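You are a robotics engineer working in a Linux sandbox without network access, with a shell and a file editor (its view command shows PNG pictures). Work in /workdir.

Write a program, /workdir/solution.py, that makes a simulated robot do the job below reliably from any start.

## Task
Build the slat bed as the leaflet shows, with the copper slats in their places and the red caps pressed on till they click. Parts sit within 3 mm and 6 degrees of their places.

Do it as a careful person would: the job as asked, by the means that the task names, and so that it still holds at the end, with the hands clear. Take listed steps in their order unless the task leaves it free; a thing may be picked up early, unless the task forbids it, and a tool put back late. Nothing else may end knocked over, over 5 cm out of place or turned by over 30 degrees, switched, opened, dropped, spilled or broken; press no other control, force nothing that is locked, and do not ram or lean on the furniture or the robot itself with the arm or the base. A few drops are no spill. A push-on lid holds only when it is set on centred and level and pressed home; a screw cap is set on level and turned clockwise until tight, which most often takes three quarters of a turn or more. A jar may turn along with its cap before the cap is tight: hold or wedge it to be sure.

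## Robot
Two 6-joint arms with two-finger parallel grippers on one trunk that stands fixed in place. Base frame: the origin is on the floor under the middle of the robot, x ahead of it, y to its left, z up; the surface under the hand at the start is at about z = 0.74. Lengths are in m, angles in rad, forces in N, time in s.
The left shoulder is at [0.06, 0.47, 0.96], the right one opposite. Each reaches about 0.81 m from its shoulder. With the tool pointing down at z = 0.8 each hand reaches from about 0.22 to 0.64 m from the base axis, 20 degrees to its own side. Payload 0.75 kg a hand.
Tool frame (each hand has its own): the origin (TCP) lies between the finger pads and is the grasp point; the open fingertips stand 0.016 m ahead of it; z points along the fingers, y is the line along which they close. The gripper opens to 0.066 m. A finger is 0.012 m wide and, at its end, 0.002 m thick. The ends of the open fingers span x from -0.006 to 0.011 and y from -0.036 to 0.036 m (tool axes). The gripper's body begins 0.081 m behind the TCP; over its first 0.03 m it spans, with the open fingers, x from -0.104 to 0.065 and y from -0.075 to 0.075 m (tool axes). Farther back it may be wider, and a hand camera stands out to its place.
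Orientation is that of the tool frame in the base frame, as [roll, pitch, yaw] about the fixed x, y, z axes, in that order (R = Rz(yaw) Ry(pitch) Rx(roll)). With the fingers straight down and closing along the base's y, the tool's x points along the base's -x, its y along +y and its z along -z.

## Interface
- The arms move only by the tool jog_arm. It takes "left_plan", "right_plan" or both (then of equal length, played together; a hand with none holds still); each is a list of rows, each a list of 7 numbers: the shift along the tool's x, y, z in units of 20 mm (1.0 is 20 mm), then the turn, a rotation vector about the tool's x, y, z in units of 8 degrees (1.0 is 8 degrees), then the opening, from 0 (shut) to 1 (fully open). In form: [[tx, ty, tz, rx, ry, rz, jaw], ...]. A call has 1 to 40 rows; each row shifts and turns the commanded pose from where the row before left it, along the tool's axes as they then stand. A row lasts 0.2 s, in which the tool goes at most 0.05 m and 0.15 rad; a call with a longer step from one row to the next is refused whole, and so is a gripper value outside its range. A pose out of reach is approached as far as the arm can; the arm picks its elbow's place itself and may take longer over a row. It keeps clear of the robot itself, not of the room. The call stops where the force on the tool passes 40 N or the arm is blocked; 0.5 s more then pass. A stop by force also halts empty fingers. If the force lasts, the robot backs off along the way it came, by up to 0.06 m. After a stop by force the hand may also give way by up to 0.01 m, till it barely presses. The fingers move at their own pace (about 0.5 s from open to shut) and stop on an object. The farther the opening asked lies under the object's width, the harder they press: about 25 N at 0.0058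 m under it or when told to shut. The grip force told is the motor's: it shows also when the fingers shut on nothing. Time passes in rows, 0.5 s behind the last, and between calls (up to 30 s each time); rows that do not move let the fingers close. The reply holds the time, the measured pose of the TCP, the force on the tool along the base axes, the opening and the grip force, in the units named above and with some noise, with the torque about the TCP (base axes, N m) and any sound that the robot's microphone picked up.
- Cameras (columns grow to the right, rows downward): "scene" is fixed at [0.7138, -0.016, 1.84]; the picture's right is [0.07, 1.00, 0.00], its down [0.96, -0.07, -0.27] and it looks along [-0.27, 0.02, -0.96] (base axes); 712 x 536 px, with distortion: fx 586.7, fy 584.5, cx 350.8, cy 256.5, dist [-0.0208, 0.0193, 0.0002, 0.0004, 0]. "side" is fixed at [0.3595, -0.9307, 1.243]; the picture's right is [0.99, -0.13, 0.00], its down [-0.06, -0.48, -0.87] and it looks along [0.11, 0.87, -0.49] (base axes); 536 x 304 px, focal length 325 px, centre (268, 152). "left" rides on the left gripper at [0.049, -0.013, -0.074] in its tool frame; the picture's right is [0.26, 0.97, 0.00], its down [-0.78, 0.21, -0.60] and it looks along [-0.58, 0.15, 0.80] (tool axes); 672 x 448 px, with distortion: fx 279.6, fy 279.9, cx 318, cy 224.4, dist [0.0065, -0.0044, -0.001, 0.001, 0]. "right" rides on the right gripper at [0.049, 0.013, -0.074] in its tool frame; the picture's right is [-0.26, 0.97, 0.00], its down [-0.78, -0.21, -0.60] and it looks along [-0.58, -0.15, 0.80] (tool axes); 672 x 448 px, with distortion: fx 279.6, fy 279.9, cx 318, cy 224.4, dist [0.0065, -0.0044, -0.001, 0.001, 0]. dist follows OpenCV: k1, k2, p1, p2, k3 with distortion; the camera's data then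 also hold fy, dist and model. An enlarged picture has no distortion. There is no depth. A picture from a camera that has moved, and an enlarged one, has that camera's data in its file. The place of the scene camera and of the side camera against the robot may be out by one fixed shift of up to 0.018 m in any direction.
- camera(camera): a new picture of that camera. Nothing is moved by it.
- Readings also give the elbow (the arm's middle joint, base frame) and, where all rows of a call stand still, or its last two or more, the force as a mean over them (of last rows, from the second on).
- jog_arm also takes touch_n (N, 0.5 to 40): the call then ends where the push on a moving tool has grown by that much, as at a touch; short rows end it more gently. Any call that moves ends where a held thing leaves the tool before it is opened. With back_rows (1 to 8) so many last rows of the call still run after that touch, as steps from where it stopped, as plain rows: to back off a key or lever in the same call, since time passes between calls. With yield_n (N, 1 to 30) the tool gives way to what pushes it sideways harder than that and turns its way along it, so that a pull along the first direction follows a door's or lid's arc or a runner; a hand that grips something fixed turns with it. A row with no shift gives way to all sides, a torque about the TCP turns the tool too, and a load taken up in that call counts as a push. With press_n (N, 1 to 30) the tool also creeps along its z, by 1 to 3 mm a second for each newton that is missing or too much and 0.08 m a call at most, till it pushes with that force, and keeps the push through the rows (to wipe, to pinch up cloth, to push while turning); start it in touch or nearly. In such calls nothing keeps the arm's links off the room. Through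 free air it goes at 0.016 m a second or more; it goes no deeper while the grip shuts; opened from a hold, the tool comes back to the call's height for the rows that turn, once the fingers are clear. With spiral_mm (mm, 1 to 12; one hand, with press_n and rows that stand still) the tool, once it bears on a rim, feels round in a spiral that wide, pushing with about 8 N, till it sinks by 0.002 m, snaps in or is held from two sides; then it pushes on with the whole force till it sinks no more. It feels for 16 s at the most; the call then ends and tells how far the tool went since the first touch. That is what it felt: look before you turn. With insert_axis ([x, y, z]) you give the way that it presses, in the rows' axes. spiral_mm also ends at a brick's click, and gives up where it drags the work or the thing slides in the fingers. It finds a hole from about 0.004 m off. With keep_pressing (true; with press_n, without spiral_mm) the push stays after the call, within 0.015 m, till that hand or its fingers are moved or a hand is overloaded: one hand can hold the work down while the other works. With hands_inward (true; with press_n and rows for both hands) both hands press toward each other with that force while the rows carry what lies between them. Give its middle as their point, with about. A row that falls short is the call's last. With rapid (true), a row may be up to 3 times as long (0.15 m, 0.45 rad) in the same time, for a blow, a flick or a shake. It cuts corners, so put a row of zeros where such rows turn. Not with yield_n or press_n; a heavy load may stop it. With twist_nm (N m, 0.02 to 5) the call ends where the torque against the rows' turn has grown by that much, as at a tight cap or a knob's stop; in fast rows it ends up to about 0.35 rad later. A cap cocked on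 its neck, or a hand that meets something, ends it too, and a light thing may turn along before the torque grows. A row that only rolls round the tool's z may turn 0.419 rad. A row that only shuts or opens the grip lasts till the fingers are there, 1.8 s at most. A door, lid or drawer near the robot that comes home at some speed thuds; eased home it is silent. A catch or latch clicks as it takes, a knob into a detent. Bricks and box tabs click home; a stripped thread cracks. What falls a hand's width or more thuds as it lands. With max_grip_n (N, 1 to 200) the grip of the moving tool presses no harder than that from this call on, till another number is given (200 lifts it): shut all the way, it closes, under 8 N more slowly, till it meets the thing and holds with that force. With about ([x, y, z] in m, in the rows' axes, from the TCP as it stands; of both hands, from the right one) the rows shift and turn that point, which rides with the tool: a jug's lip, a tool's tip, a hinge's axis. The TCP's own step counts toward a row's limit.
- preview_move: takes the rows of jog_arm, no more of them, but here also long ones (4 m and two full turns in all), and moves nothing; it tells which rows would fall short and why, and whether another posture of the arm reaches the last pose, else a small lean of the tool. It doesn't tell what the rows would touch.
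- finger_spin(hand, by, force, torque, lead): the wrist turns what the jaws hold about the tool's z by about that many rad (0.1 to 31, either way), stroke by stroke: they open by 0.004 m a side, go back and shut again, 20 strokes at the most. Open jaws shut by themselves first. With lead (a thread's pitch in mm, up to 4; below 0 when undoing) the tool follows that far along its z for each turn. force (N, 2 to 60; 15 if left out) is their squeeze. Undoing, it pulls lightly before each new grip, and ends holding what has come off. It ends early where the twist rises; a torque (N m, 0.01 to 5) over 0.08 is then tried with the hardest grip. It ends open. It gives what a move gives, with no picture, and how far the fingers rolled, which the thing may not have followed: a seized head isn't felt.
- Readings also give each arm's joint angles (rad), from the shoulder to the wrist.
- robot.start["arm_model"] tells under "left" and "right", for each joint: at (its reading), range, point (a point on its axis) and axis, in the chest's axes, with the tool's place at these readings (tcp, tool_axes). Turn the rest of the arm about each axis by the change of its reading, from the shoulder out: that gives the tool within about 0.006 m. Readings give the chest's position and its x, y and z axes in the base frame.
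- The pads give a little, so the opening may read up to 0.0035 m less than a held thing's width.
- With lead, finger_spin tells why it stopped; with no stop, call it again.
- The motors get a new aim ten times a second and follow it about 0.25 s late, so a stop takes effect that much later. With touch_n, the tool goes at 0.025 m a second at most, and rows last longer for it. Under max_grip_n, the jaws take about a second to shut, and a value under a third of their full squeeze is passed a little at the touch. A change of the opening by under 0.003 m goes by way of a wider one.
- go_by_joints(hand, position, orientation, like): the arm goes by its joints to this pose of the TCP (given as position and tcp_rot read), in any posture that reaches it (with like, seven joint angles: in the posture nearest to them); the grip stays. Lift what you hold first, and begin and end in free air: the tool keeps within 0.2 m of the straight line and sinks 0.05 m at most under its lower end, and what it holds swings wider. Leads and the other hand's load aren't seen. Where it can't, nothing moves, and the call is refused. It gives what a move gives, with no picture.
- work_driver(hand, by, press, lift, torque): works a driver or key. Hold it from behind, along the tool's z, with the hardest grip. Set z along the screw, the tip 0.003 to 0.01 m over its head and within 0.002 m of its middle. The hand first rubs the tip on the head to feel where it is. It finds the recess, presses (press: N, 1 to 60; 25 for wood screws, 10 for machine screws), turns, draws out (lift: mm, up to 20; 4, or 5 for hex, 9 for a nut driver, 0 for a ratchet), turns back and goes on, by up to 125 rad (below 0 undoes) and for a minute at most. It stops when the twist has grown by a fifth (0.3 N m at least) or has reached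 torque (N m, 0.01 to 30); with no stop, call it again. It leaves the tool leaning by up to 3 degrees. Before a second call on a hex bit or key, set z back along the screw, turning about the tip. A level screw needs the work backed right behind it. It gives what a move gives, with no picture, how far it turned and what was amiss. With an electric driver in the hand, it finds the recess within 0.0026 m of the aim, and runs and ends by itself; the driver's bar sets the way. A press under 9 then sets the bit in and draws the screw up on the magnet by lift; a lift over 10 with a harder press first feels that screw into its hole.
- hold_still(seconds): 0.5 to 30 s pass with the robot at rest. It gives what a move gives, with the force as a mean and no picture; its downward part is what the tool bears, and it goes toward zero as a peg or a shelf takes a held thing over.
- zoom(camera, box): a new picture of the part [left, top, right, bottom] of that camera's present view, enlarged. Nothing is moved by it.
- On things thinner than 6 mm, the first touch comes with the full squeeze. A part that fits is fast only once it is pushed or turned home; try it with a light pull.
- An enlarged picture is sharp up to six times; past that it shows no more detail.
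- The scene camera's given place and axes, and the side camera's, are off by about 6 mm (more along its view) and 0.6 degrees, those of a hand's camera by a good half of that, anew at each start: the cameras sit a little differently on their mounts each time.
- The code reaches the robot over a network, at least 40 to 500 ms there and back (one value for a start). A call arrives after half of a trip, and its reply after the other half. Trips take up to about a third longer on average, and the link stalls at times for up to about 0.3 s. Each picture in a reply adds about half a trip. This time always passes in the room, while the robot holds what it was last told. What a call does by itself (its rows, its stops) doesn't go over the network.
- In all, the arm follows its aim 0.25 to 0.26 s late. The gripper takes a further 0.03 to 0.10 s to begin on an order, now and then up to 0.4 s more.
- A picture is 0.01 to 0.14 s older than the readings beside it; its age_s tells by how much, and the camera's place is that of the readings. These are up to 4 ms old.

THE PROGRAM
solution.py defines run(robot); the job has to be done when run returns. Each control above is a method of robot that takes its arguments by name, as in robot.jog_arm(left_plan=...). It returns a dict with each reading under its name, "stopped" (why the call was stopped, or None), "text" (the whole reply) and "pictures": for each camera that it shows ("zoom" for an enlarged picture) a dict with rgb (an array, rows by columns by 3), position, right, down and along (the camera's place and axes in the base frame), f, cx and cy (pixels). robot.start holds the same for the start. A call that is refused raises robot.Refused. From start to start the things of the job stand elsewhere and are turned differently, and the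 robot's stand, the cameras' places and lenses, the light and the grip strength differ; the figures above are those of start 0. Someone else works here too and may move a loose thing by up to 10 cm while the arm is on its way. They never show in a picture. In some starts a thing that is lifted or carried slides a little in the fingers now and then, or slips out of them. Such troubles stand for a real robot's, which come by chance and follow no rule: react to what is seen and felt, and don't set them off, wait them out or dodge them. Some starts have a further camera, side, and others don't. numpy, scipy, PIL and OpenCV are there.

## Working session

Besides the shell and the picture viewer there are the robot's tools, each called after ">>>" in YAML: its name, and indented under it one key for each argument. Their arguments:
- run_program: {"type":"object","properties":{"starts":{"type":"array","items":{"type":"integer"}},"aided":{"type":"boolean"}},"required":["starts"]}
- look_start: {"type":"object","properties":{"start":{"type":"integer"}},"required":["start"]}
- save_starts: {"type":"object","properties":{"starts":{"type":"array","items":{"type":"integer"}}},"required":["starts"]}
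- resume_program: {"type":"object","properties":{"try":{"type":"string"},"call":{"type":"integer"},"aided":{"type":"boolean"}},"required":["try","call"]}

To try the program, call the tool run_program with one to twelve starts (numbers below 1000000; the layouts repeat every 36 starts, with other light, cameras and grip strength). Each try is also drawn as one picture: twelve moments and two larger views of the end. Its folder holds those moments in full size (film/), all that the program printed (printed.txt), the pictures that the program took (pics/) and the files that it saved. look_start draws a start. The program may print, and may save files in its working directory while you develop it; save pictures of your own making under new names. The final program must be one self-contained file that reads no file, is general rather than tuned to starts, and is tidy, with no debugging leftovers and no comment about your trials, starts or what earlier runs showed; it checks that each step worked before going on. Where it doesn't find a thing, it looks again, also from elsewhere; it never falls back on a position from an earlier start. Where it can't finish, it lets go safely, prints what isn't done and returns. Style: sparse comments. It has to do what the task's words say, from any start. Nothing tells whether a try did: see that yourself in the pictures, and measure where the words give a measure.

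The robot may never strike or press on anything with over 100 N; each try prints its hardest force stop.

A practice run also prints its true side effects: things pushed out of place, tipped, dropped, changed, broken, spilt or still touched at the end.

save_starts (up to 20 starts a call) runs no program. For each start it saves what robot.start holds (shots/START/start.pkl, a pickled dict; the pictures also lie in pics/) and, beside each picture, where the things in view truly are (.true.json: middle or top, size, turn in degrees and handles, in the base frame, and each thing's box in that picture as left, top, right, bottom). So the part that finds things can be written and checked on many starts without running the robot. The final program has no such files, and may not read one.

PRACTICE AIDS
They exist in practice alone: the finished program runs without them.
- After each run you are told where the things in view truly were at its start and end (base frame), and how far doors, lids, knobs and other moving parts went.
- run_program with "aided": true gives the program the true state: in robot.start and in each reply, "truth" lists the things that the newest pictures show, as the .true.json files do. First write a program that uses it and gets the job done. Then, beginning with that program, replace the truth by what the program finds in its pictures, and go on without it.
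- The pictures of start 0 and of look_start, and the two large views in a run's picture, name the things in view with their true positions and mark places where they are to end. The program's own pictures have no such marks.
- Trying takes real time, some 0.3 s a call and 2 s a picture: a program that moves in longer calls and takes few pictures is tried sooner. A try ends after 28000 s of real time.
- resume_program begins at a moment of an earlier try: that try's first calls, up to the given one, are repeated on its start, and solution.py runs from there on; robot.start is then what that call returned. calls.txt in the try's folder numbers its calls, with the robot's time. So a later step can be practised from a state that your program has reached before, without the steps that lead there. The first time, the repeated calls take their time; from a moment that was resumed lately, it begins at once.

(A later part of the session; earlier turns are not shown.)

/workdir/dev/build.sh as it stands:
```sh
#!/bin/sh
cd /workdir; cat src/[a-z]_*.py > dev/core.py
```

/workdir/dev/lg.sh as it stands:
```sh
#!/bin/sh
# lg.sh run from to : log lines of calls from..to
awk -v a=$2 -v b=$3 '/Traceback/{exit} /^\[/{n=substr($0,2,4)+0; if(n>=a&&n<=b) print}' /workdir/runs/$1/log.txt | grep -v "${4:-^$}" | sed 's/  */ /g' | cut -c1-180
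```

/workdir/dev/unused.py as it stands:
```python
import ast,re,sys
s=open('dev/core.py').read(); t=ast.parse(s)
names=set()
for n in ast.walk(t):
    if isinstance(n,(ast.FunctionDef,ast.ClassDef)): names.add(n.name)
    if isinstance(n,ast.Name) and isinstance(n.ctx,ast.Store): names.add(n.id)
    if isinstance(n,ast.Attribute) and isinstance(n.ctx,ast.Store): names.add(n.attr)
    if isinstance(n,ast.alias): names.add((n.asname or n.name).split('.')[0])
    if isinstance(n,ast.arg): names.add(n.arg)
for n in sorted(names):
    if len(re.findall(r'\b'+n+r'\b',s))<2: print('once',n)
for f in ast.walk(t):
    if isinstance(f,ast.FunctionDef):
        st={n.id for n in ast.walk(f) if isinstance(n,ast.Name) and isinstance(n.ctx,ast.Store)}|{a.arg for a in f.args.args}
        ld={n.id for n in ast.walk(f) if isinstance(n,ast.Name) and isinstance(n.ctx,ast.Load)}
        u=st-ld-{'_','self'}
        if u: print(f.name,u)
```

```bash
cd /workdir; cmp solution.py dev/final_049.py && echo sol=049; grep -c ok dev/dry_new.txt; grep -v " ok " dev/dry_new.txt; sh dev/lg.sh 058_start3030 145 190 'fit 0' | head -50; echo ----; sh dev/lg.sh 058_start3035 169 186 'fit 0' | head -40
```

```text
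sol=049
36
[ 145] -> inspect (-1.4 -51.9 59.8 | 0.4 t0.5) doubt 0.31
[ 145] TROUBLE injected 
[ 145] recover
[ 146] . jog r n3 F[ 0. -0.2 0.4] o4.1 err [0.3 0.5 2. ]
[ 147] . jog r n3 F[-5.3 -6.7 0.1] o4.1 err [ 0.6 -0.2 0.8]
[ 148] . jog r n3 F[-6.4 -8. 1.7] o4.1 err [ 0.5 -0.5 1.9]
[ 149] . jog r n3 F[-8.4 -9.6 0.9] o4.1 err [ 0.8 -0.5 1.8]
[ 150] . jog r n3 F[-7.7 -7.3 4.2] o4.1 err [ 1. -0.4 4.4]
[ 151] . jog r n3 F[-8.3 -9.7 6.7] o4.1 err [ 3.4 1.4 10.6]
[ 152] . jog r n3 F[-3.9 -3.9 14.8] o4.1 err [ 4.9 2.9 17.1]
[ 153] . jog r n3 F[-10.5 -13.6 17.9] o4.1 err [ 6.7 4.4 24.2]
[ 153] release right
[ 154] . jog r n4 F[0.3 1.3 2.5] o11.0 
[ 155] . jog r n4 F[3.6 3.1 1.4] o18.0 
[ 156] . jog l n40 F[-1.7 -2.4 -3.6] o66.0 
[ 157] . jog l n17 F[ 0.6 -2.4 -5.7] o66.0 err [ 0.7 -0.1 -0.3]
[ 158] . jog r n13 F[ 1.6 1.5 -5.6] o18.0 err [ 0.9 -0.7 -2.6]
[ 159] . jog r n40 F[ 1.8 -7.9 1.3] o65.9 
[ 160] . jog r n7 F[ 0.8 -8. 2.5] o65.9 err [ 0.3 -0.1 -0.3]
[ 162] hunt comb
[ 163] watch left comb 
[ 164] . jog l n40 F[-9.7 10.5 -2.2] o66.0 
[ 165] . jog l n8 F[-1.5 3.4 0.5] o66.0 err [0.3 0.8 1.2]
[ 165] watch right comb 
[ 166] . jog r n40 F[-11.2 -8.7 -6.5] o65.9 
[ 167] . jog r n2 F[-9.5 -7.4 -6.5] o65.9 err [0.4 0.4 0.8]
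[ 169] ALIGN comb hunt 0 (496.4 12.4 770.2 | ypr 39.3 -9.3 0.1)
[ 169] -> hunt (True, '(496.4 12.4 770.2 | ypr 39.3 -9.3 0.1)', False)
[ 169] fit comb
[ 169] route comb (487.5 1.4 749.0 | 38.3 t0.1)
[ 169] -> route [('right', 'x0 l20 t16', '0.2')]
[ 169] take right comb (0.0 0.0 0.0 | 0.0 t0.1) 
[ 169] poise right comb (-0.6 0.1 34.9 | -179.9 t20.0)
[ 170] . jog l n40 F[1.9 8. 4. ] o66.0 
[ 171] . jog l n6 F[2.1 7.2 1.8] o66.0 err [0.1 1.6 0.7]
[ 172] . jog r n18 F[-0.1 -0.1 2.8] o65.9 err [ 0.1 -0.3 -0.2]
[ 173] grasp right comb (0.0 0.0 0.0 | 0.0 t0.1) 
[ 174] . jog r n13 F[-7.9 -9. 2.4] o19.6 err [-1. -0.2 -0.3]
[ 174] miss [-1. -0.3 -0.2] [1. 0.2]
[ 175] . jog r n4 F[0.8 0.6 4.9] o3.7 
[ 175] insert right comb (-0.0 -54.0 9.1 | 0.0 t0.0)
[ 176] . jog r n14 F[-11.3 -13.6 -3.9] o3.7 err [-0.7 -0.1 -1. ]
[ 176] check_hold right comb
[ 176] watch left comb 
[ 177] . jog l n40 F[ 0.6 -0.8 4. ] o66.0 
[ 178] . jog l n14 F[-0.1 -0.9 4.1] o66.0 err [0.4 0.2 0.7]
[ 179] . hol 
[ 181] . hol 
[ 182] ALIGN comb hold 0 (487.9 1.0 846.2 | ypr 38.5 -0.1 -0.0)
[ 183] . jog r n9 F[0.7 1.3 0.3] o3.7 err [-0. 0.4 -0.2]
----
[ 169] . hol 
[ 170] grasp right copper slat (0.0 0.0 0.0 | 0.0 t0.0) 
[ 171] . jog r n14 F[-1.2 -3.5 3.6] o15.6 err [-0.8 0.1 -1.6]
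[ 171] TROUBLE the fingers do not get down to the copper slat 
[ 171] recover
[ 172] . jog r n4 F[ 0.4 -1.8 0. ] o22.7 
[ 173] . jog r n8 F[ 0.2 0.7 -5.2] o22.7 err [-2.4 1. 0.3]
[ 174] . jog r n40 F[9.4 1.2 3.2] o65.9 
[ 175] . jog r n30 F[ 1.3 -7.6 3.3] o65.9 err [ 0.2 -0.9 0.6]
[ 176] . jog l n40 F[1.4 8.8 1.4] o2.5 
[ 177] . jog l n5 F[1. 7.5 1.4] o2.5 err [-0.8 -0.2 -0.5]
[ 178] . hol 
[ 179] fit copper slat
[ 179] route copper slat (399.3 -154.9 769.5 | 178.3 t0.1)
[ 179] -> route [('left', 'x27 l-20 t18', '0.2'), ('right', 'x-27 l42 t18', '1.2')]
[ 180] . jog l n40 F[-9. 9.3 -1.4] o2.5 
[ 181] . jog l n6 F[-6.1 7.1 -0.3] o2.5 err [ 1.6 1.5 -1.4]
[ 181] take right copper slat (0.0 0.0 0.0 | 0.0 t0.0) 
[ 181] poise right copper slat (-31.5 0.0 37.0 | 180.0 t42.0)
[ 182] . jog r n40 F[0.1 1.2 4.4] o65.9 
[ 183] . jog r n16 F[0.3 0. 1.9] o65.9 err [ 1.2 -0.3 -0.4]
[ 184] . hol 
[ 185] grasp right copper slat (0.0 0.0 0.0 | 0.0 t0.0) 
[ 186] . jog r n14 F[-2.2 -7.1 1.7] o16.0 err [ 0.5 -0.2 -1. ]
[ 186] miss [ 0.5 -0.2 -1. ] [0.5 1. ]
```

```bash
cd /workdir && sh dev/build.sh && cp dev/core.py solution.py && cp solution.py dev/final_059.py && rm -rf dev/src_059 && cp -r src dev/src_059 && python -m py_compile solution.py && awk 'length>120' solution.py; python dev/unused.py 2>&1 | tail -3; grep -n "INJECT\|DEBUG\|open(\|pickle\|/workdir" solution.py; ls -d runs/*_start31[3-6][0-9] 2>/dev/null
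```

```text
(no output)
```

>>> run_program:
  starts: [3137,3139,3140,3141,3142,3144,3147,3152,3158,3161,3164,3166]

```text
start 3137: the program ran to its end; ended at 1325 s after 565 calls; force stops 0; side effects: none; picture: runs/059_start3137/film.png
truly, at the start (base frame, m): slat frame middle [0.512, 0.001, 0.773], turned 85.0 degrees; slag pan middle [0.487, -0.407, 0.755], turned 0.0 degrees; slat comb middle [0.435, -0.217, 0.768], turned 0.0 degrees; slat comb middle [0.435, -0.247, 0.768], turned 0.0 degrees; steel slat middle [0.466, 0.336, 0.769], turned -2.0 degrees; steel slat middle [0.466, 0.31, 0.769], turned -2.0 degrees; copper slat middle [0.469, 0.44, 0.769], turned -2.0 degrees; steel slat middle [0.465, 0.284, 0.769], turned -2.0 degrees; copper slat middle [0.469, 0.414, 0.769], turned -2.0 degrees; copper slat middle [0.468, 0.388, 0.769], turned -2.0 degrees; steel slat middle [0.464, 0.258, 0.769], turned -2.0 degrees; copper slat middle [0.467, 0.362, 0.769], turned -2.0 degrees; steel slat middle [0.463, 0.232, 0.769], turned -2.0 degrees; steel slat middle [0.463, 0.206, 0.769], turned -2.0 degrees; fence middle [0.435, -0.29, 0.763], turned 0.0 degrees; fence middle [0.435, -0.335, 0.763], turned 0.0 degrees
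truly, at the end (base frame, m): slat frame middle [0.355, 0.021, 0.773], turned 85.0 degrees; slag pan middle [0.354, 0.021, 0.757], turned 85.0 degrees; slat comb middle [0.301, 0.026, 0.768], turned 85.0 degrees; slat comb middle [0.408, 0.016, 0.768], turned 85.0 degrees; steel slat middle [0.365, 0.137, 0.79], turned -5.0 degrees; steel slat middle [0.362, 0.111, 0.79], turned -5.0 degrees; copper slat middle [0.361, 0.085, 0.79], turned -5.0 degrees; steel slat middle [0.358, 0.059, 0.79], turned -5.0 degrees; copper slat middle [0.356, 0.033, 0.79], turned -5.0 degrees; copper slat middle [0.353, 0.008, 0.79], turned -5.0 degrees; steel slat middle [0.351, -0.018, 0.79], turned -5.0 degrees; copper slat middle [0.348, -0.044, 0.79], turned -5.0 degrees; steel slat middle [0.346, -0.07, 0.79], turned 175.0 degrees; steel slat middle [0.344, -0.096, 0.79], turned -5.0 degrees; fence middle [0.279, 0.028, 0.808], turned 85.0 degrees; fence middle [0.43, 0.014, 0.808], turned -95.0 degrees
The slat bed is built.

start 3139: the program ran to its end; ended at 1977 s after 987 calls; force stops 1, the hardest at 40 N; side effects: none; picture: runs/059_start3139/film.png
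truly, at the start (base frame, m): slat frame middle [0.571, -0.015, 0.773], turned 162.0 degrees; slag pan middle [0.645, -0.4, 0.755], turned 1.0 degrees; slat comb middle [0.59, -0.211, 0.768], turned 1.0 degrees; slat comb middle [0.591, -0.241, 0.768], turned 1.0 degrees; steel slat middle [0.577, 0.339, 0.769], turned 0.0 degrees; steel slat middle [0.577, 0.313, 0.769], turned 0.0 degrees; copper slat middle [0.578, 0.443, 0.769], turned 0.0 degrees; steel slat middle [0.577, 0.287, 0.769], turned 0.0 degrees; copper slat middle [0.578, 0.417, 0.769], turned 0.0 degrees; copper slat middle [0.578, 0.391, 0.769], turned 0.0 degrees; steel slat middle [0.577, 0.261, 0.769], turned 0.0 degrees; copper slat middle [0.577, 0.365, 0.769], turned 0.0 degrees; steel slat middle [0.577, 0.235, 0.769], turned 0.0 degrees; steel slat middle [0.577, 0.209, 0.769], turned 0.0 degrees; fence middle [0.591, -0.284, 0.763], turned 1.0 degrees; fence middle [0.592, -0.329, 0.763], turned 1.0 degrees
truly, at the end (base frame, m): slat frame middle [0.43, 0.053, 0.771], turned 174.0 degrees; slag pan middle [0.429, 0.053, 0.755], turned -6.0 degrees; slat comb middle [0.435, 0.106, 0.767], turned 174.0 degrees; slat comb middle [0.424, -0.001, 0.766], turned -6.0 degrees; steel slat middle [0.545, 0.04, 0.79], turned -96.0 degrees; steel slat middle [0.52, 0.043, 0.79], turned -96.0 degrees; copper slat middle [0.494, 0.046, 0.789], turned 84.0 degrees; steel slat middle [0.468, 0.049, 0.789], turned -96.0 degrees; copper slat middle [0.442, 0.052, 0.788], turned -96.0 degrees; copper slat middle [0.416, 0.054, 0.788], turned -96.0 degrees; steel slat middle [0.39, 0.056, 0.787], turned -96.0 degrees; copper slat middle [0.364, 0.059, 0.787], turned -96.0 degrees; steel slat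 middle [0.339, 0.062, 0.786], turned -96.0 degrees; steel slat middle [0.313, 0.064, 0.786], turned -96.0 degrees; fence middle [0.436, 0.129, 0.806], turned 174.0 degrees; fence middle [0.421, -0.022, 0.806], turned -6.0 degrees
The slat bed is built.

start 3140: the program ran to its end; ended at 1558 s after 712 calls; force stops 0; side effects: none; picture: runs/059_start3140/film.png
truly, at the start (base frame, m): slat frame middle [0.573, 0.019, 0.773], turned -10.0 degrees; slag pan middle [0.606, -0.394, 0.755], turned -1.0 degrees; slat comb middle [0.558, -0.203, 0.768], turned -1.0 degrees; slat comb middle [0.557, -0.233, 0.768], turned -1.0 degrees; steel slat middle [0.557, 0.323, 0.769], turned -8.0 degrees; steel slat middle [0.553, 0.298, 0.769], turned -8.0 degrees; copper slat middle [0.571, 0.426, 0.769], turned -8.0 degrees; steel slat middle [0.55, 0.272, 0.769], turned -8.0 degrees; copper slat middle [0.568, 0.401, 0.769], turned -8.0 degrees; copper slat middle [0.564, 0.375, 0.769], turned -8.0 degrees; steel slat middle [0.546, 0.246, 0.769], turned -8.0 degrees; copper slat middle [0.561, 0.349, 0.769], turned -8.0 degrees; steel slat middle [0.543, 0.22, 0.769], turned -8.0 degrees; steel slat middle [0.539, 0.195, 0.769], turned -8.0 degrees; fence middle [0.556, -0.276, 0.763], turned -1.0 degrees; fence middle [0.556, -0.321, 0.763], turned -1.0 degrees
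truly, at the end (base frame, m): slat frame middle [0.411, 0.018, 0.771], turned 0.0 degrees; slag pan middle [0.411, 0.018, 0.755], turned 0.0 degrees; slat comb middle [0.411, 0.072, 0.767], turned 180.0 degrees; slat comb middle [0.411, -0.035, 0.767], turned 0.0 degrees; steel slat middle [0.528, 0.018, 0.79], turned -90.0 degrees; steel slat middle [0.502, 0.017, 0.79], turned -90.0 degrees; copper slat middle [0.476, 0.019, 0.789], turned 90.0 degrees; steel slat middle [0.45, 0.017, 0.789], turned -90.0 degrees; copper slat middle [0.424, 0.019, 0.788], turned -90.0 degrees; copper slat middle [0.398, 0.019, 0.788], turned -90.0 degrees; steel slat middle [0.372, 0.018, 0.788], turned -90.0 degrees; copper slat middle [0.346, 0.019, 0.787], turned -90.0 degrees; steel slat middle [0.319, 0.019, 0.787], turned -90.0 degrees; steel slat middle [0.294, 0.019, 0.787], turned -90.0 degrees; fence middle [0.411, 0.093, 0.806], turned 0.0 degrees; fence middle [0.41, -0.057, 0.806], turned 0.0 degrees
The slat bed is built.

start 3141: the program ran to its end; ended at 1469 s after 699 calls; force stops 0; side effects: none; picture: runs/059_start3141/film.png
truly, at the start (base frame, m): slat frame middle [0.571, 0.027, 0.773], turned -3.0 degrees; slag pan middle [0.587, -0.407, 0.755], turned 0.0 degrees; slat comb middle [0.535, -0.217, 0.768], turned 0.0 degrees; slat comb middle [0.535, -0.247, 0.768], turned 0.0 degrees; steel slat middle [0.521, 0.331, 0.769], turned -10.0 degrees; steel slat middle [0.517, 0.306, 0.769], turned -10.0 degrees; copper slat middle [0.539, 0.434, 0.769], turned -10.0 degrees; steel slat middle [0.512, 0.28, 0.769], turned -10.0 degrees; copper slat middle [0.535, 0.408, 0.769], turned -10.0 degrees; copper slat middle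 [0.53, 0.383, 0.769], turned -10.0 degrees; steel slat middle [0.508, 0.255, 0.769], turned -10.0 degrees; copper slat middle [0.526, 0.357, 0.769], turned -10.0 degrees; steel slat middle [0.503, 0.229, 0.769], turned -10.0 degrees; steel slat middle [0.499, 0.203, 0.769], turned -10.0 degrees; fence middle [0.535, -0.29, 0.763], turned 0.0 degrees; fence middle [0.535, -0.335, 0.763], turned 0.0 degrees
truly, at the end (base frame, m): slat frame middle [0.41, 0.029, 0.771], turned -3.0 degrees; slag pan middle [0.409, 0.029, 0.755], turned -3.0 degrees; slat comb middle [0.412, 0.083, 0.767], turned 177.0 degrees; slat comb middle [0.407, -0.025, 0.767], turned -3.0 degrees; steel slat middle [0.526, 0.023, 0.79], turned 87.0 degrees; steel slat middle [0.5, 0.024, 0.79], turned 87.0 degrees; copper slat middle [0.474, 0.025, 0.789], turned -93.0 degrees; steel slat middle [0.448, 0.027, 0.789], turned -93.0 degrees; copper slat middle [0.422, 0.029, 0.788], turned -93.0 degrees; copper slat middle [0.396, 0.031, 0.788], turned -93.0 degrees; steel slat middle [0.37, 0.032, 0.788], turned -93.0 degrees; copper slat middle [0.344, 0.032, 0.787], turned -93.0 degrees; steel slat middle [0.318, 0.034, 0.787], turned -93.0 degrees; steel slat middle [0.292, 0.036, 0.787], turned -93.0 degrees; fence middle [0.413, 0.105, 0.806], turned 177.0 degrees; fence middle [0.405, -0.046, 0.806], turned -3.0 degrees
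The slat bed is built.

start 3142: the program ran to its end; ended at 1325 s after 657 calls; force stops 0; side effects: none; picture: runs/059_start3142/film.png
truly, at the start (base frame, m): slat frame middle [0.498, -0.023, 0.773], turned -13.0 degrees; slag pan middle [0.537, -0.457, 0.755], turned 0.0 degrees; slat comb middle [0.485, -0.267, 0.768], turned 0.0 degrees; slat comb middle [0.485, -0.297, 0.768], turned 0.0 degrees; steel slat middle [0.441, 0.281, 0.769], turned -6.0 degrees; steel slat middle [0.439, 0.255, 0.769], turned -6.0 degrees; copper slat middle [0.451, 0.385, 0.769], turned -6.0 degrees; steel slat middle [0.436, 0.229, 0.769], turned -6.0 degrees; copper slat middle [0.449, 0.359, 0.769], turned -6.0 degrees; copper slat middle [0.446, 0.333, 0.769], turned -6.0 degrees; steel slat middle [0.434, 0.204, 0.769], turned -6.0 degrees; copper slat middle [0.444, 0.307, 0.769], turned -6.0 degrees; steel slat middle [0.431, 0.178, 0.769], turned -6.0 degrees; steel slat middle [0.429, 0.152, 0.769], turned -6.0 degrees; fence middle [0.524, -0.198, 0.758], turned -1.0 degrees; fence middle [0.481, -0.34, 0.763], turned -175.0 degrees
truly, at the end (base frame, m): slat frame middle [0.42, 0.016, 0.773], turned -4.0 degrees; slag pan middle [0.42, 0.015, 0.757], turned -3.0 degrees; slat comb middle [0.423, 0.07, 0.768], turned 176.0 degrees; slat comb middle [0.416, -0.037, 0.768], turned -4.0 degrees; steel slat middle [0.536, 0.01, 0.79], turned 86.0 degrees; steel slat middle [0.511, 0.01, 0.79], turned 86.0 degrees; copper slat middle [0.485, 0.012, 0.79], turned 86.0 degrees; steel slat middle [0.459, 0.014, 0.79], turned 86.0 degrees; copper slat middle [0.432, 0.016, 0.79], turned 86.0 degrees; copper slat middle [0.407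, 0.018, 0.79], turned -94.0 degrees; steel slat middle [0.381, 0.019, 0.79], turned -94.0 degrees; copper slat middle [0.355, 0.021, 0.79], turned -94.0 degrees; steel slat middle [0.329, 0.022, 0.79], turned -94.0 degrees; steel slat middle [0.303, 0.024, 0.79], turned -94.0 degrees; fence middle [0.425, 0.092, 0.808], turned 176.0 degrees; fence middle [0.415, -0.059, 0.808], turned 176.0 degrees
The slat bed is built.

start 3144: the program ran to its end; ended at 1418 s after 658 calls; force stops 0; side effects: none; picture: runs/059_start3144/film.png
truly, at the start (base frame, m): slat frame middle [0.558, -0.03, 0.773], turned -171.0 degrees; slag pan middle [0.628, -0.441, 0.755], turned 2.0 degrees; slat comb middle [0.571, -0.253, 0.768], turned 2.0 degrees; slat comb middle [0.572, -0.283, 0.768], turned 2.0 degrees; steel slat middle [0.616, 0.293, 0.769], turned 2.0 degrees; steel slat middle [0.617, 0.267, 0.769], turned 2.0 degrees; copper slat middle [0.613, 0.397, 0.769], turned 2.0 degrees; steel slat middle [0.618, 0.241, 0.769], turned 2.0 degrees; copper slat middle [0.614, 0.371, 0.769], turned 2.0 degrees; copper slat middle [0.614, 0.345, 0.769], turned 2.0 degrees; steel slat middle [0.618, 0.215, 0.769], turned 2.0 degrees; copper slat middle [0.615, 0.319, 0.769], turned 2.0 degrees; steel slat middle [0.619, 0.189, 0.769], turned 2.0 degrees; steel slat middle [0.62, 0.163, 0.769], turned 2.0 degrees; fence middle [0.573, -0.326, 0.763], turned 2.0 degrees; fence middle [0.574, -0.371, 0.763], turned 2.0 degrees
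truly, at the end (base frame, m): slat frame middle [0.426, 0.009, 0.771], turned -171.0 degrees; slag pan middle [0.427, 0.009, 0.755], turned 8.0 degrees; slat comb middle [0.418, 0.062, 0.766], turned 9.0 degrees; slat comb middle [0.434, -0.045, 0.767], turned 9.0 degrees; steel slat middle [0.541, 0.027, 0.79], turned -81.0 degrees; steel slat middle [0.516, 0.023, 0.79], turned -81.0 degrees; copper slat middle [0.49, 0.019, 0.789], turned -81.0 degrees; steel slat middle [0.464, 0.014, 0.789], turned -81.0 degrees; copper slat middle [0.438, 0.012, 0.788], turned -81.0 degrees; copper slat middle [0.413, 0.007, 0.788], turned -81.0 degrees; steel slat middle [0.387, 0.003, 0.787], turned -81.0 degrees; copper slat middle [0.361, -0.001, 0.787], turned -81.0 degrees; steel slat middle [0.336, -0.005, 0.786], turned -81.0 degrees; steel slat middle [0.31, -0.01, 0.786], turned -81.0 degrees; fence middle [0.414, 0.084, 0.806], turned 9.0 degrees; fence middle [0.438, -0.066, 0.806], turned 9.0 degrees
Stopped: cannot find the frame. Not in place: cap, cap, cap, cap.

start 3147: the program ran to its end; ended at 1425 s after 646 calls; force stops 0; side effects: none; picture: runs/059_start3147/film.png
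truly, at the start (base frame, m): slat frame middle [0.504, -0.014, 0.773], turned 175.0 degrees; slag pan middle [0.537, -0.407, 0.755], turned 0.0 degrees; slat comb middle [0.485, -0.217, 0.768], turned 0.0 degrees; slat comb middle [0.485, -0.247, 0.768], turned 0.0 degrees; steel slat middle [0.528, 0.333, 0.769], turned 4.0 degrees; steel slat middle [0.53, 0.307, 0.769], turned 4.0 degrees; copper slat middle [0.52, 0.437, 0.769], turned 4.0 degrees; steel slat middle [0.532, 0.281, 0.769], turned 4.0 degrees; copper slat middle [0.522, 0.411, 0.769], turned 4.0 degrees; copper slat middle [0.524, 0.385, 0.769], turned 4.0 degrees; steel slat middle [0.534, 0.255, 0.769], turned 4.0 degrees; copper slat middle [0.526, 0.359, 0.769], turned 4.0 degrees; steel slat middle [0.536, 0.229, 0.769], turned 4.0 degrees; steel slat middle [0.538, 0.203, 0.769], turned 4.0 degrees; fence middle [0.485, -0.29, 0.763], turned 0.0 degrees; fence middle [0.485, -0.335, 0.763], turned 0.0 degrees
truly, at the end (base frame, m): slat frame middle [0.404, 0.017, 0.773], turned 175.0 degrees; slag pan middle [0.404, 0.017, 0.757], turned -5.0 degrees; slat comb middle [0.408, 0.071, 0.768], turned 175.0 degrees; slat comb middle [0.398, -0.037, 0.768], turned -5.0 degrees; steel slat middle [0.52, 0.008, 0.79], turned -95.0 degrees; steel slat middle [0.494, 0.01, 0.79], turned 85.0 degrees; copper slat middle [0.468, 0.012, 0.79], turned 85.0 degrees; steel slat middle [0.442, 0.015, 0.79], turned -95.0 degrees; copper slat middle [0.417, 0.016, 0.79], turned -95.0 degrees; copper slat middle [0.39, 0.018, 0.79], turned -95.0 degrees; steel slat middle [0.364, 0.021, 0.79], turned -95.0 degrees; copper slat middle [0.339, 0.024, 0.79], turned -95.0 degrees; steel slat middle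 [0.313, 0.025, 0.79], turned -95.0 degrees; steel slat middle [0.287, 0.028, 0.79], turned -95.0 degrees; fence middle [0.41, 0.093, 0.808], turned -5.0 degrees; fence middle [0.397, -0.058, 0.808], turned -5.0 degrees
The slat bed is built.

start 3152: the program ran to its end; ended at 1369 s after 634 calls; force stops 0; side effects: none; picture: runs/059_start3152/film.png
truly, at the start (base frame, m): slat frame middle [0.514, 0.034, 0.773], turned -89.0 degrees; slag pan middle [0.537, -0.357, 0.755], turned 0.0 degrees; slat comb middle [0.485, -0.167, 0.768], turned 0.0 degrees; slat comb middle [0.485, -0.197, 0.768], turned 0.0 degrees; steel slat middle [0.539, 0.373, 0.769], turned -8.0 degrees; steel slat middle [0.535, 0.348, 0.769], turned -8.0 degrees; copper slat middle [0.554, 0.476, 0.769], turned -8.0 degrees; steel slat middle [0.531, 0.322, 0.769], turned -8.0 degrees; copper slat middle [0.55, 0.451, 0.769], turned -8.0 degrees; copper slat middle [0.546, 0.425, 0.769], turned -8.0 degrees; steel slat middle [0.528, 0.296, 0.769], turned -8.0 degrees; copper slat middle [0.543, 0.399, 0.769], turned -8.0 degrees; steel slat middle [0.524, 0.271, 0.769], turned -8.0 degrees; steel slat middle [0.52, 0.245, 0.769], turned -8.0 degrees; fence middle [0.485, -0.24, 0.763], turned 0.0 degrees; fence middle [0.485, -0.285, 0.763], turned 0.0 degrees
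truly, at the end (base frame, m): slat frame middle [0.361, 0.053, 0.773], turned -89.0 degrees; slag pan middle [0.362, 0.052, 0.757], turned 91.0 degrees; slat comb middle [0.307, 0.052, 0.768], turned 91.0 degrees; slat comb middle [0.415, 0.052, 0.768], turned 91.0 degrees; steel slat middle [0.36, 0.169, 0.79], turned 0.0 degrees; steel slat middle [0.36, 0.143, 0.79], turned 0.0 degrees; copper slat middle [0.36, 0.117, 0.79], turned 0.0 degrees; steel slat middle [0.361, 0.091, 0.79], turned 0.0 degrees; copper slat middle [0.36, 0.065, 0.79], turned 0.0 degrees; copper slat middle [0.361, 0.039, 0.79], turned 0.0 degrees; steel slat middle [0.362, 0.013, 0.79], turned 1.0 degrees; copper slat middle [0.361, -0.013, 0.79], turned 1.0 degrees; steel slat middle [0.362, -0.039, 0.79], turned 0.0 degrees; steel slat middle [0.363, -0.065, 0.79], turned 0.0 degrees; fence middle [0.285, 0.052, 0.808], turned 91.0 degrees; fence middle [0.437, 0.053, 0.808], turned -89.0 degrees
The slat bed is built.

start 3158: the program ran to its end; ended at 1353 s after 675 calls; force stops 0; side effects: none; picture: runs/059_start3158/film.png
truly, at the start (base frame, m): slat frame middle [0.451, -0.003, 0.773], turned 179.0 degrees; slag pan middle [0.521, -0.453, 0.755], turned -1.0 degrees; slat comb middle [0.473, -0.262, 0.768], turned -1.0 degrees; slat comb middle [0.472, -0.292, 0.768], turned -1.0 degrees; steel slat middle [0.457, 0.286, 0.769], turned 13.0 degrees; steel slat middle [0.463, 0.26, 0.769], turned 13.0 degrees; copper slat middle [0.433, 0.387, 0.769], turned 13.0 degrees; steel slat middle [0.469, 0.235, 0.769], turned 13.0 degrees; copper slat middle [0.439, 0.362, 0.769], turned 13.0 degrees; copper slat middle [0.445, 0.336, 0.769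], turned 13.0 degrees; steel slat middle [0.475, 0.21, 0.769], turned 13.0 degrees; copper slat middle [0.451, 0.311, 0.769], turned 13.0 degrees; steel slat middle [0.481, 0.184, 0.769], turned 13.0 degrees; steel slat middle [0.486, 0.159, 0.769], turned 13.0 degrees; fence middle [0.471, -0.335, 0.763], turned -1.0 degrees; fence middle [0.47, -0.38, 0.763], turned -1.0 degrees
truly, at the end (base frame, m): slat frame middle [0.411, 0.007, 0.773], turned 179.0 degrees; slag pan middle [0.411, 0.008, 0.757], turned -1.0 degrees; slat comb middle [0.412, 0.061, 0.768], turned -1.0 degrees; slat comb middle [0.41, -0.047, 0.768], turned -1.0 degrees; steel slat middle [0.528, 0.006, 0.79], turned 89.0 degrees; steel slat middle [0.502, 0.007, 0.79], turned 89.0 degrees; copper slat middle [0.476, 0.007, 0.79], turned 89.0 degrees; steel slat middle [0.45, 0.007, 0.79], turned 89.0 degrees; copper slat middle [0.424, 0.006, 0.79], turned -91.0 degrees; copper slat middle [0.398, 0.006, 0.79], turned -91.0 degrees; steel slat middle [0.372, 0.008, 0.79], turned -91.0 degrees; copper slat middle [0.346, 0.007, 0.79], turned -91.0 degrees; steel slat middle [0.32, 0.007, 0.79], turned -91.0 degrees; steel slat middle [0.294, 0.008, 0.79], turned -91.0 degrees; fence middle [0.412, 0.082, 0.808], turned -1.0 degrees; fence middle [0.41, -0.07, 0.808], turned -1.0 degrees
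The slat bed is built.

start 3161: the program ran to its end; ended at 1423 s after 647 calls; force stops 0; side effects: none; picture: runs/059_start3161/film.png
truly, at the start (base frame, m): slat frame middle [0.551, -0.018, 0.773], turned -1.0 degrees; slag pan middle [0.536, -0.527, 0.75], turned 178.0 degrees; slat comb middle [0.557, -0.2, 0.768], turned -3.0 degrees; slat comb middle [0.556, -0.23, 0.768], turned -3.0 degrees; steel slat middle [0.543, 0.337, 0.769], turned 7.0 degrees; steel slat middle [0.546, 0.311, 0.769], turned 7.0 degrees; copper slat middle [0.529, 0.44, 0.769], turned 7.0 degrees; steel slat middle [0.549, 0.285, 0.769], turned 7.0 degrees; copper slat middle [0.533, 0.414, 0.769], turned 7.0 degrees; copper slat middle [0.536, 0.388, 0.769], turned 7.0 degrees; steel slat middle [0.552, 0.259, 0.769], turned 7.0 degrees; copper slat middle [0.539, 0.362, 0.769], turned 7.0 degrees; steel slat middle [0.556, 0.233, 0.769], turned 7.0 degrees; steel slat middle [0.559, 0.208, 0.769], turned 7.0 degrees; fence middle [0.553, -0.272, 0.763], turned -3.0 degrees; fence middle [0.55, -0.317, 0.763], turned -3.0 degrees
truly, at the end (base frame, m): slat frame middle [0.414, 0.02, 0.771], turned -1.0 degrees; slag pan middle [0.414, 0.02, 0.755], turned 179.0 degrees; slat comb middle [0.414, 0.074, 0.767], turned 179.0 degrees; slat comb middle [0.413, -0.034, 0.767], turned -1.0 degrees; steel slat middle [0.53, 0.018, 0.79], turned -91.0 degrees; steel slat middle [0.504, 0.018, 0.79], turned -91.0 degrees; copper slat middle [0.478, 0.02, 0.789], turned 89.0 degrees; steel slat middle [0.452, 0.02, 0.789], turned -91.0 degrees; copper slat middle [0.426, 0.02, 0.788], turned -91.0 degrees; copper slat middle [0.4, 0.021, 0.788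], turned -91.0 degrees; steel slat middle [0.374, 0.02, 0.788], turned -91.0 degrees; copper slat middle [0.348, 0.021, 0.787], turned -91.0 degrees; steel slat middle [0.322, 0.021, 0.787], turned -91.0 degrees; steel slat middle [0.296, 0.022, 0.787], turned -91.0 degrees; fence middle [0.415, 0.095, 0.806], turned 179.0 degrees; fence middle [0.413, -0.056, 0.806], turned -1.0 degrees
The slat bed is built.

start 3164: the program ran to its end; ended at 24 s after 7 calls; force stops 0; side effects: none; picture: runs/059_start3164/film.png
truly, at the start (base frame, m): slat frame middle [0.52, -0.147, 0.773], turned -91.0 degrees; slag pan middle [0.537, -0.557, 0.755], turned 0.0 degrees; slat comb middle [0.485, -0.367, 0.768], turned 0.0 degrees; slat comb middle [0.485, -0.397, 0.768], turned 0.0 degrees; steel slat middle [0.469, 0.186, 0.769], turned 2.0 degrees; steel slat middle [0.47, 0.16, 0.769], turned 2.0 degrees; copper slat middle [0.465, 0.29, 0.769], turned 2.0 degrees; steel slat middle [0.471, 0.134, 0.769], turned 2.0 degrees; copper slat middle [0.466, 0.264, 0.769], turned 2.0 degrees; copper slat middle [0.467, 0.238, 0.769], turned 2.0 degrees; steel slat middle [0.472, 0.108, 0.769], turned 2.0 degrees; copper slat middle [0.468, 0.212, 0.769], turned 2.0 degrees; steel slat middle [0.473, 0.082, 0.769], turned 2.0 degrees; steel slat middle [0.474, 0.056, 0.769], turned 2.0 degrees; fence middle [0.485, -0.44, 0.763], turned 0.0 degrees; fence middle [0.485, -0.485, 0.763], turned 0.0 degrees
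truly, at the end (base frame, m): slat frame middle [0.52, -0.147, 0.773], turned -91.0 degrees; slag pan middle [0.537, -0.557, 0.755], turned 0.0 degrees; slat comb middle [0.485, -0.367, 0.768], turned 0.0 degrees; slat comb middle [0.485, -0.397, 0.768], turned 0.0 degrees; steel slat middle [0.469, 0.186, 0.769], turned 2.0 degrees; steel slat middle [0.47, 0.16, 0.769], turned 2.0 degrees; copper slat middle [0.465, 0.29, 0.769], turned 2.0 degrees; steel slat middle [0.471, 0.134, 0.769], turned 2.0 degrees; copper slat middle [0.466, 0.264, 0.769], turned 2.0 degrees; copper slat middle [0.467, 0.238, 0.769], turned 2.0 degrees; steel slat middle [0.472, 0.108, 0.769], turned 2.0 degrees; copper slat middle [0.468, 0.212, 0.769], turned 2.0 degrees; steel slat middle [0.473, 0.082, 0.769], turned 2.0 degrees; steel slat middle [0.474, 0.056, 0.769], turned 2.0 degrees; fence middle [0.485, -0.44, 0.763], turned 0.0 degrees; fence middle [0.485, -0.485, 0.763], turned 0.0 degrees
Stopped: it found no way there; nothing moved. Not in place: pan, comb, comb, copper slat, copper slat, copper slat, copper slat, steel slat, steel slat, steel slat, steel slat, steel slat, steel slat, fence, fence, cap, cap, cap, cap.

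start 3166: the program ran to its end; ended at 1111 s after 480 calls; force stops 0; side effects: none; picture: runs/059_start3166/film.png
truly, at the start (base frame, m): slat frame middle [0.613, -0.103, 0.773], turned -90.0 degrees; slag pan middle [0.649, -0.499, 0.755], turned -2.0 degrees; slat comb middle [0.604, -0.308, 0.768], turned -2.0 degrees; slat comb middle [0.603, -0.338, 0.768], turned -2.0 degrees; steel slat middle [0.593, 0.236, 0.769], turned 0.0 degrees; steel slat middle [0.593, 0.21, 0.769], turned 0.0 degrees; copper slat middle [0.593, 0.34, 0.769], turned 0.0 degrees; steel slat middle [0.593, 0.184, 0.769], turned 0.0 degrees; copper slat middle [0.593, 0.314, 0.769], turned 0.0 degrees; copper slat middle [0.593, 0.288, 0.769], turned 0.0 degrees; steel slat middle [0.593, 0.158, 0.769], turned 0.0 degrees; copper slat middle [0.593, 0.262, 0.769], turned 0.0 degrees; steel slat middle [0.593, 0.132, 0.769], turned 0.0 degrees; steel slat middle [0.593, 0.106, 0.769], turned 0.0 degrees; fence middle [0.601, -0.381, 0.763], turned -2.0 degrees; fence middle [0.6, -0.426, 0.763], turned -2.0 degrees
truly, at the end (base frame, m): slat frame middle [0.453, -0.083, 0.773], turned -90.0 degrees; slag pan middle [0.454, -0.083, 0.757], turned 90.0 degrees; slat comb middle [0.4, -0.083, 0.768], turned 90.0 degrees; slat comb middle [0.507, -0.082, 0.768], turned 90.0 degrees; steel slat middle [0.593, 0.235, 0.769], turned 0.0 degrees; steel slat middle [0.593, 0.209, 0.769], turned 0.0 degrees; copper slat middle [0.454, -0.018, 0.79], turned 0.0 degrees; steel slat middle [0.594, 0.183, 0.769], turned 0.0 degrees; copper slat middle [0.452, -0.07, 0.79], turned -180.0 degrees; copper slat middle [0.453, -0.095, 0.79], turned -179.0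 degrees; steel slat middle [0.453, -0.121, 0.79], turned -180.0 degrees; copper slat middle [0.453, -0.148, 0.79], turned -180.0 degrees; steel slat middle [0.452, -0.174, 0.79], turned -180.0 degrees; steel slat middle [0.452, -0.2, 0.79], turned -180.0 degrees; fence middle [0.601, -0.381, 0.763], turned -2.0 degrees; fence middle [0.6, -0.426, 0.763], turned -2.0 degrees
Stopped: no way to take a steel slat to its place. Not in place: steel slat, steel slat, steel slat, fence, fence, cap, cap, cap, cap.
```

```bash
cd /workdir; ls runs | tail -15; wc -l src/*.py; cat src/d_cell.py
```

```text
058_start3030
058_start3035
058_start3102
059_start3137
059_start3139
059_start3140
059_start3141
059_start3142
059_start3144
059_start3147
059_start3152
059_start3158
059_start3161
059_start3164
059_start3166
   440 src/a_geometry.py
   438 src/b_vision.py
   310 src/c_arm.py
   210 src/d_cell.py
   933 src/e_job.py
  2331 total


# ---------------------------------------------------------------- the robot

class Cell:
    """Moves the arms, takes pictures and keeps what is known of the table."""

    def __init__(self, robot):
        self.robot, self.world, start = robot, World(), robot.start
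        self.arms = [Arm(self.world, start, side) for side in ("left", "right")]
        self.pictures = start["pictures"]
        self.scene = Node(self.world, camera_pose(self.pictures["scene"]), spread((11, 11, 14), 0.6))
        self.lenses = {name: Node(self.world, pose(), spread(0, 0)) for name in ("scene", "left", "right")}
        self.things, self.bounds = [], []
        self.adrift = True
        self.part = None        # the part being worked on

    def other(self, arm):
        return self.arms[arm is self.arms[0]]

    def bodies(self, *but):
        return [thing.body for thing in self.things if thing not in but]

    def arm_bodies(self):
        return [body for arm in self.arms for body in arm.bodies(loaded=False)]

    def fit_to(self, view, things):
        return Fit(view, things, lambda: self.bodies() + (view.arms or self.arm_bodies()))

    def act(self, control, **arguments):
        try:
            reply = control(**arguments)
        except self.robot.Refused as refusal:
            stopped = str(refusal)
        else:
            stopped = reply["stopped"] or "".join(re.findall(r".*out of reach.*", reply["text"]))
            if self.part and re.search(r"heard:.*(snap|click)", reply["text"]):
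                self.part.clicked = True
            for arm in self.arms:
                arm.update(reply)
        if stopped:
            self.adrift = True
            for arm in self.arms:
                arm.aim_at(arm.q)
            raise Trouble(stopped)

    def send(self, aims, wait=0):
        """Plays aims, given for one arm or both, after so many rows that leave time for the jaws."""
        rows = {arm: [[0] * 6] * wait + arm.rows(aims[arm]) for arm in aims}
        count = max(map(len, rows.values())) + 2
        plans = {arm.side + "_plan": [row + [arm.asked / FULL_OPENING] for row in (plan + [[0] * 6] * count)[:count]]
                 for arm, plan in rows.items()}
        for arm in aims:
            arm.stalls += 1
        for i in range(0, count, 40):
            self.act(self.robot.jog_arm, **{name: plan[i:i + 40] for name, plan in plans.items()})
        for arm in aims:
            arm.stalls = 0

    def move(self, arm, postures, opening=None):
        if opening is not None:
            arm.asked = opening
        self.send({arm: arm.lead(postures)}, wait=0 if opening is None else 2)
        if arm.lost:
            raise Trouble(f"the {arm.held.name} is no longer in the hand")

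    def jump(self, arm, q):
        """Goes to a posture by the joints, which also makes the commanded pose a known one."""
        T = pose(arm.shoulder) @ links(q)[2]
        angles = [np.arctan2(T[2, 1], T[2, 2]), -np.arcsin(T[2, 0]), yaw_of(T)]
        arm.aim_at(q)
        self.act(self.robot.go_by_joints, hand=arm.side, position=T[:3, 3].tolist(),
                 orientation=list(map(float, angles)), like=np.insert(q * arm.signs, 2, 0).tolist())

    def crowded(self, arm, postures, room=0.02):
        others = self.other(arm).bodies()
        return any(gap(arm.bodies(q), others, room) < room for q in postures[::-2])

    def rise(self, arm):
        """Postures that take the hand, or what it holds, up to where it can travel."""
        short = CRUISE - lowest(arm.bodies())
        if short < 3 * MM:
            return []
        clear = backed(arm.T, min(0.035, short))
        if arm.held or arm.solve(clear) is None:
            clear = arm.drawn_in(raised(arm.T, min(0.045, short)))
        top = raised(clear, arm.T[2, 3] + short + MM - clear[2, 3])
        return arm.line(top) if arm.held and arm.solve(top) is not None else arm.line(clear, arm.drawn_in(top))

    def passage(self, arm, first, last, room):
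        """A swing between two postures that keeps off the other arm, drawn in or turned aside if need be."""
        def detours(q):
            drawn_in = np.r_[q[0], -0.35, 1.95, q[3:]]
            aside = [q + np.r_[turn, -0.1, 0.15, 0, 0, 0] for turn in (0.3, -0.3, 0.6, -0.6)]
            return [[], [(q + drawn_in) / 2], [drawn_in]] + [[via] for via in aside]

        @functools.lru_cache(None)
        def leg(a, b):
            path = arm.swing(np.array(a), np.array(b))
            free = not self.crowded(arm, path, room) and all(gap(arm.bodies(q), bounds) > 0 for q in path[::2])
            return path if free else None

        bounds = self.bounds if all(gap(arm.bodies(q), self.bounds) > 0 for q in (first, last)) else []
        ways = [[first, *out, *back, last] for out in detours(first) for back in detours(last)]
        for stops in sorted(ways, key=lambda w: len(w) / 10 + np.linalg.norm(np.diff(w, axis=0)[:, :3], axis=1).sum()):
            legs = [(tuple(a), tuple(b)) for a, b in zip(stops, stops[1:])]
            if all(leg(*ends) for ends in legs):
                return [q for ends in legs for q in leg(*ends)]
        return None

    def travel(self, arm, q, then=(), opening=None):
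        """Goes up, over to a posture and on along straight lines; an idle other arm makes way."""
        up, onward, other = self.rise(arm), arm.line(*then, start=arm.bodies(q)[0][1]), self.other(arm)
        first = (up or [arm.q])[-1]
        if not (other.held or other.busy or q is arm.rest) and self.crowded(arm, up + arm.swing(first, q) + onward):
            self.travel(other, other.rest)
        least = 0.003 if self.crowded(arm, [first], 0.01) else 0.008
        path = self.passage(arm, first, q, 0.02) or self.passage(arm, first, q, least)
        if path is None or self.crowded(arm, onward, 0.008):
            raise Trouble("the arms are in each other's way")
        if up and opening is not None:
            self.move(arm, up)
            up = []
        self.move(arm, up + path + onward, opening)

    def choose_rest(self, arm):
        """An arm waits turned outward, as far round as it takes to leave the scene camera's view free."""
        table = corners(np.arange(0.3, 0.7, 0.05), np.arange(-0.65, 0.55, 0.05), [TABLE])
        options = [np.r_[waist * arm.outward, arm.rest[1:]] for waist in (1.45, 1.9, 2.35)]
        arm.rest = min(options, key=lambda q: hidden(self.scene.T[:3, 3], table, arm.bodies(q)).mean() + abs(q[0]) / 15)

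    def park(self):
        for arm in sorted(self.arms, key=lambda a: -a.T[2, 3]):
            if self.adrift or abs(arm.q - arm.rest).max() > 0.1:
                self.travel(arm, arm.rest, opening=None if arm.held else FULL_OPENING)
        if self.adrift:
            for arm in self.arms:
                self.jump(arm, arm.rest)
            self.adrift = False

    def shoot(self, arm=None, focus=None):
        """A picture by the scene camera or a hand's, enlarged around the focus points if any."""
        if any(hand.held for hand in self.arms):        # a part that has caught may still be sliding in
            self.act(self.robot.hold_still, seconds=0.5)
        name = arm.side if arm else "scene"
        lens = self.lenses[name]
        if arm:
            lens.reset(pose(), JITTER, arm.camera)
        else:
            lens.reset(pose(), spread((0.3, 0.3, 1), 0.02), self.scene)
        picture = None
        if focus is not None:
            data, local = self.pictures[name], carry(inv(lens.T), focus)
            size = np.array(data["rgb"].shape[1::-1])
            u = (data["cx"], data["cy"]) + data["f"] * local[:, :2] / np.maximum(local[:, 2:], 0.03)
            half = size / 2 * max(1 / 6, (np.ptp(u, axis=0) / size).max())
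            if (half < 0.4 * size).all():
                middle = np.clip((u.min(0) + u.max(0)) / 2, half, size - half)
                box = np.r_[middle - half, middle + half].tolist()
                picture = self.robot.zoom(camera=name, box=box)["pictures"]["zoom"]
        return View(picture or self.robot.camera(camera=name)["pictures"][name], lens,
                    None if arm else self.arm_bodies())

    def rating(self, fit):
        """The share of its first thing's edges that a fit finds, or 0 if the fit cannot be right."""
        main = fit.things[0]
        shape = main.shape
        middle = carry(fit.T, shape.box.mean(0))
        places = [carry(inv(t.T), middle) for t in self.things if t.shape is shape and t is not main]
        on_twin = any(((at > shape.low - 2 * MM) & (at < shape.high + 2 * MM)).all() for at in places)
        sunk = lowest([(shape, fit.T)]) < TABLE - 4 * MM
        astray = any(t.shape is FRAME and fit.count[t] > 60 and fit.share[t] < 0.35 for t in fit.things)
        return 0 if fit.count[main] < 8 or on_twin or sunk or astray else fit.share[main]

    def match(self, view, things, leeway=(), least=0.45):
        """Fits things to a picture, and takes the result if the first of them is really there.

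        A poor fit is tried again with the leeway: nodes and how much further they may have moved."""
        main, fit = things[0], self.fit_to(view, things)
        for node, sigma in leeway:
            if fit.count[main] >= 8 and self.rating(fit) < main.shape.usual:
                tight = self.world.cov.copy()
                node.loosen(sigma)
                wider = self.fit_to(view, things)
                if self.rating(wider) > max(0.55, self.rating(fit) + 0.13):
                    fit = wider
                else:
                    self.world.cov = tight
        if self.rating(fit) < least:
            return False
        fit.accept()
        return True

    def align(self, part, views):
        """Corrects a long part's place along its length, which only its ends can tell. Returns the correction."""
        node, before, ratings = part.node, self.world.save(), {}
        things = [Thing(part.name, part.shape.crosswise(), node), part]
        shifted = {s: node.local @ flat(s * MM, 0, 0) @ inv(node.local) @ node.nominal for s in range(-104, 105, 8)}
        for shift, node.nominal in shifted.items():
            node.loosen(spread((2.5, 2, 1.5), (0.5, 1.5, 0.5)))
            fits = [self.fit_to(view, things) for view in views]
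            ratings[shift] = 0.15 * (shift == 0) + sum(
                sum(f.share[t] * f.count[t] for f in fits) / (10 + sum(f.count[t] for f in fits)) for t in things)
            self.world.restore(before)
        shift = max(ratings, key=ratings.get)
        node.nominal = shifted[shift]
        return shift * MM

    def around(self, thing, margin=0.02):
        return carry(thing.T, corners(*zip(thing.shape.low - margin, thing.shape.high + margin)))
```

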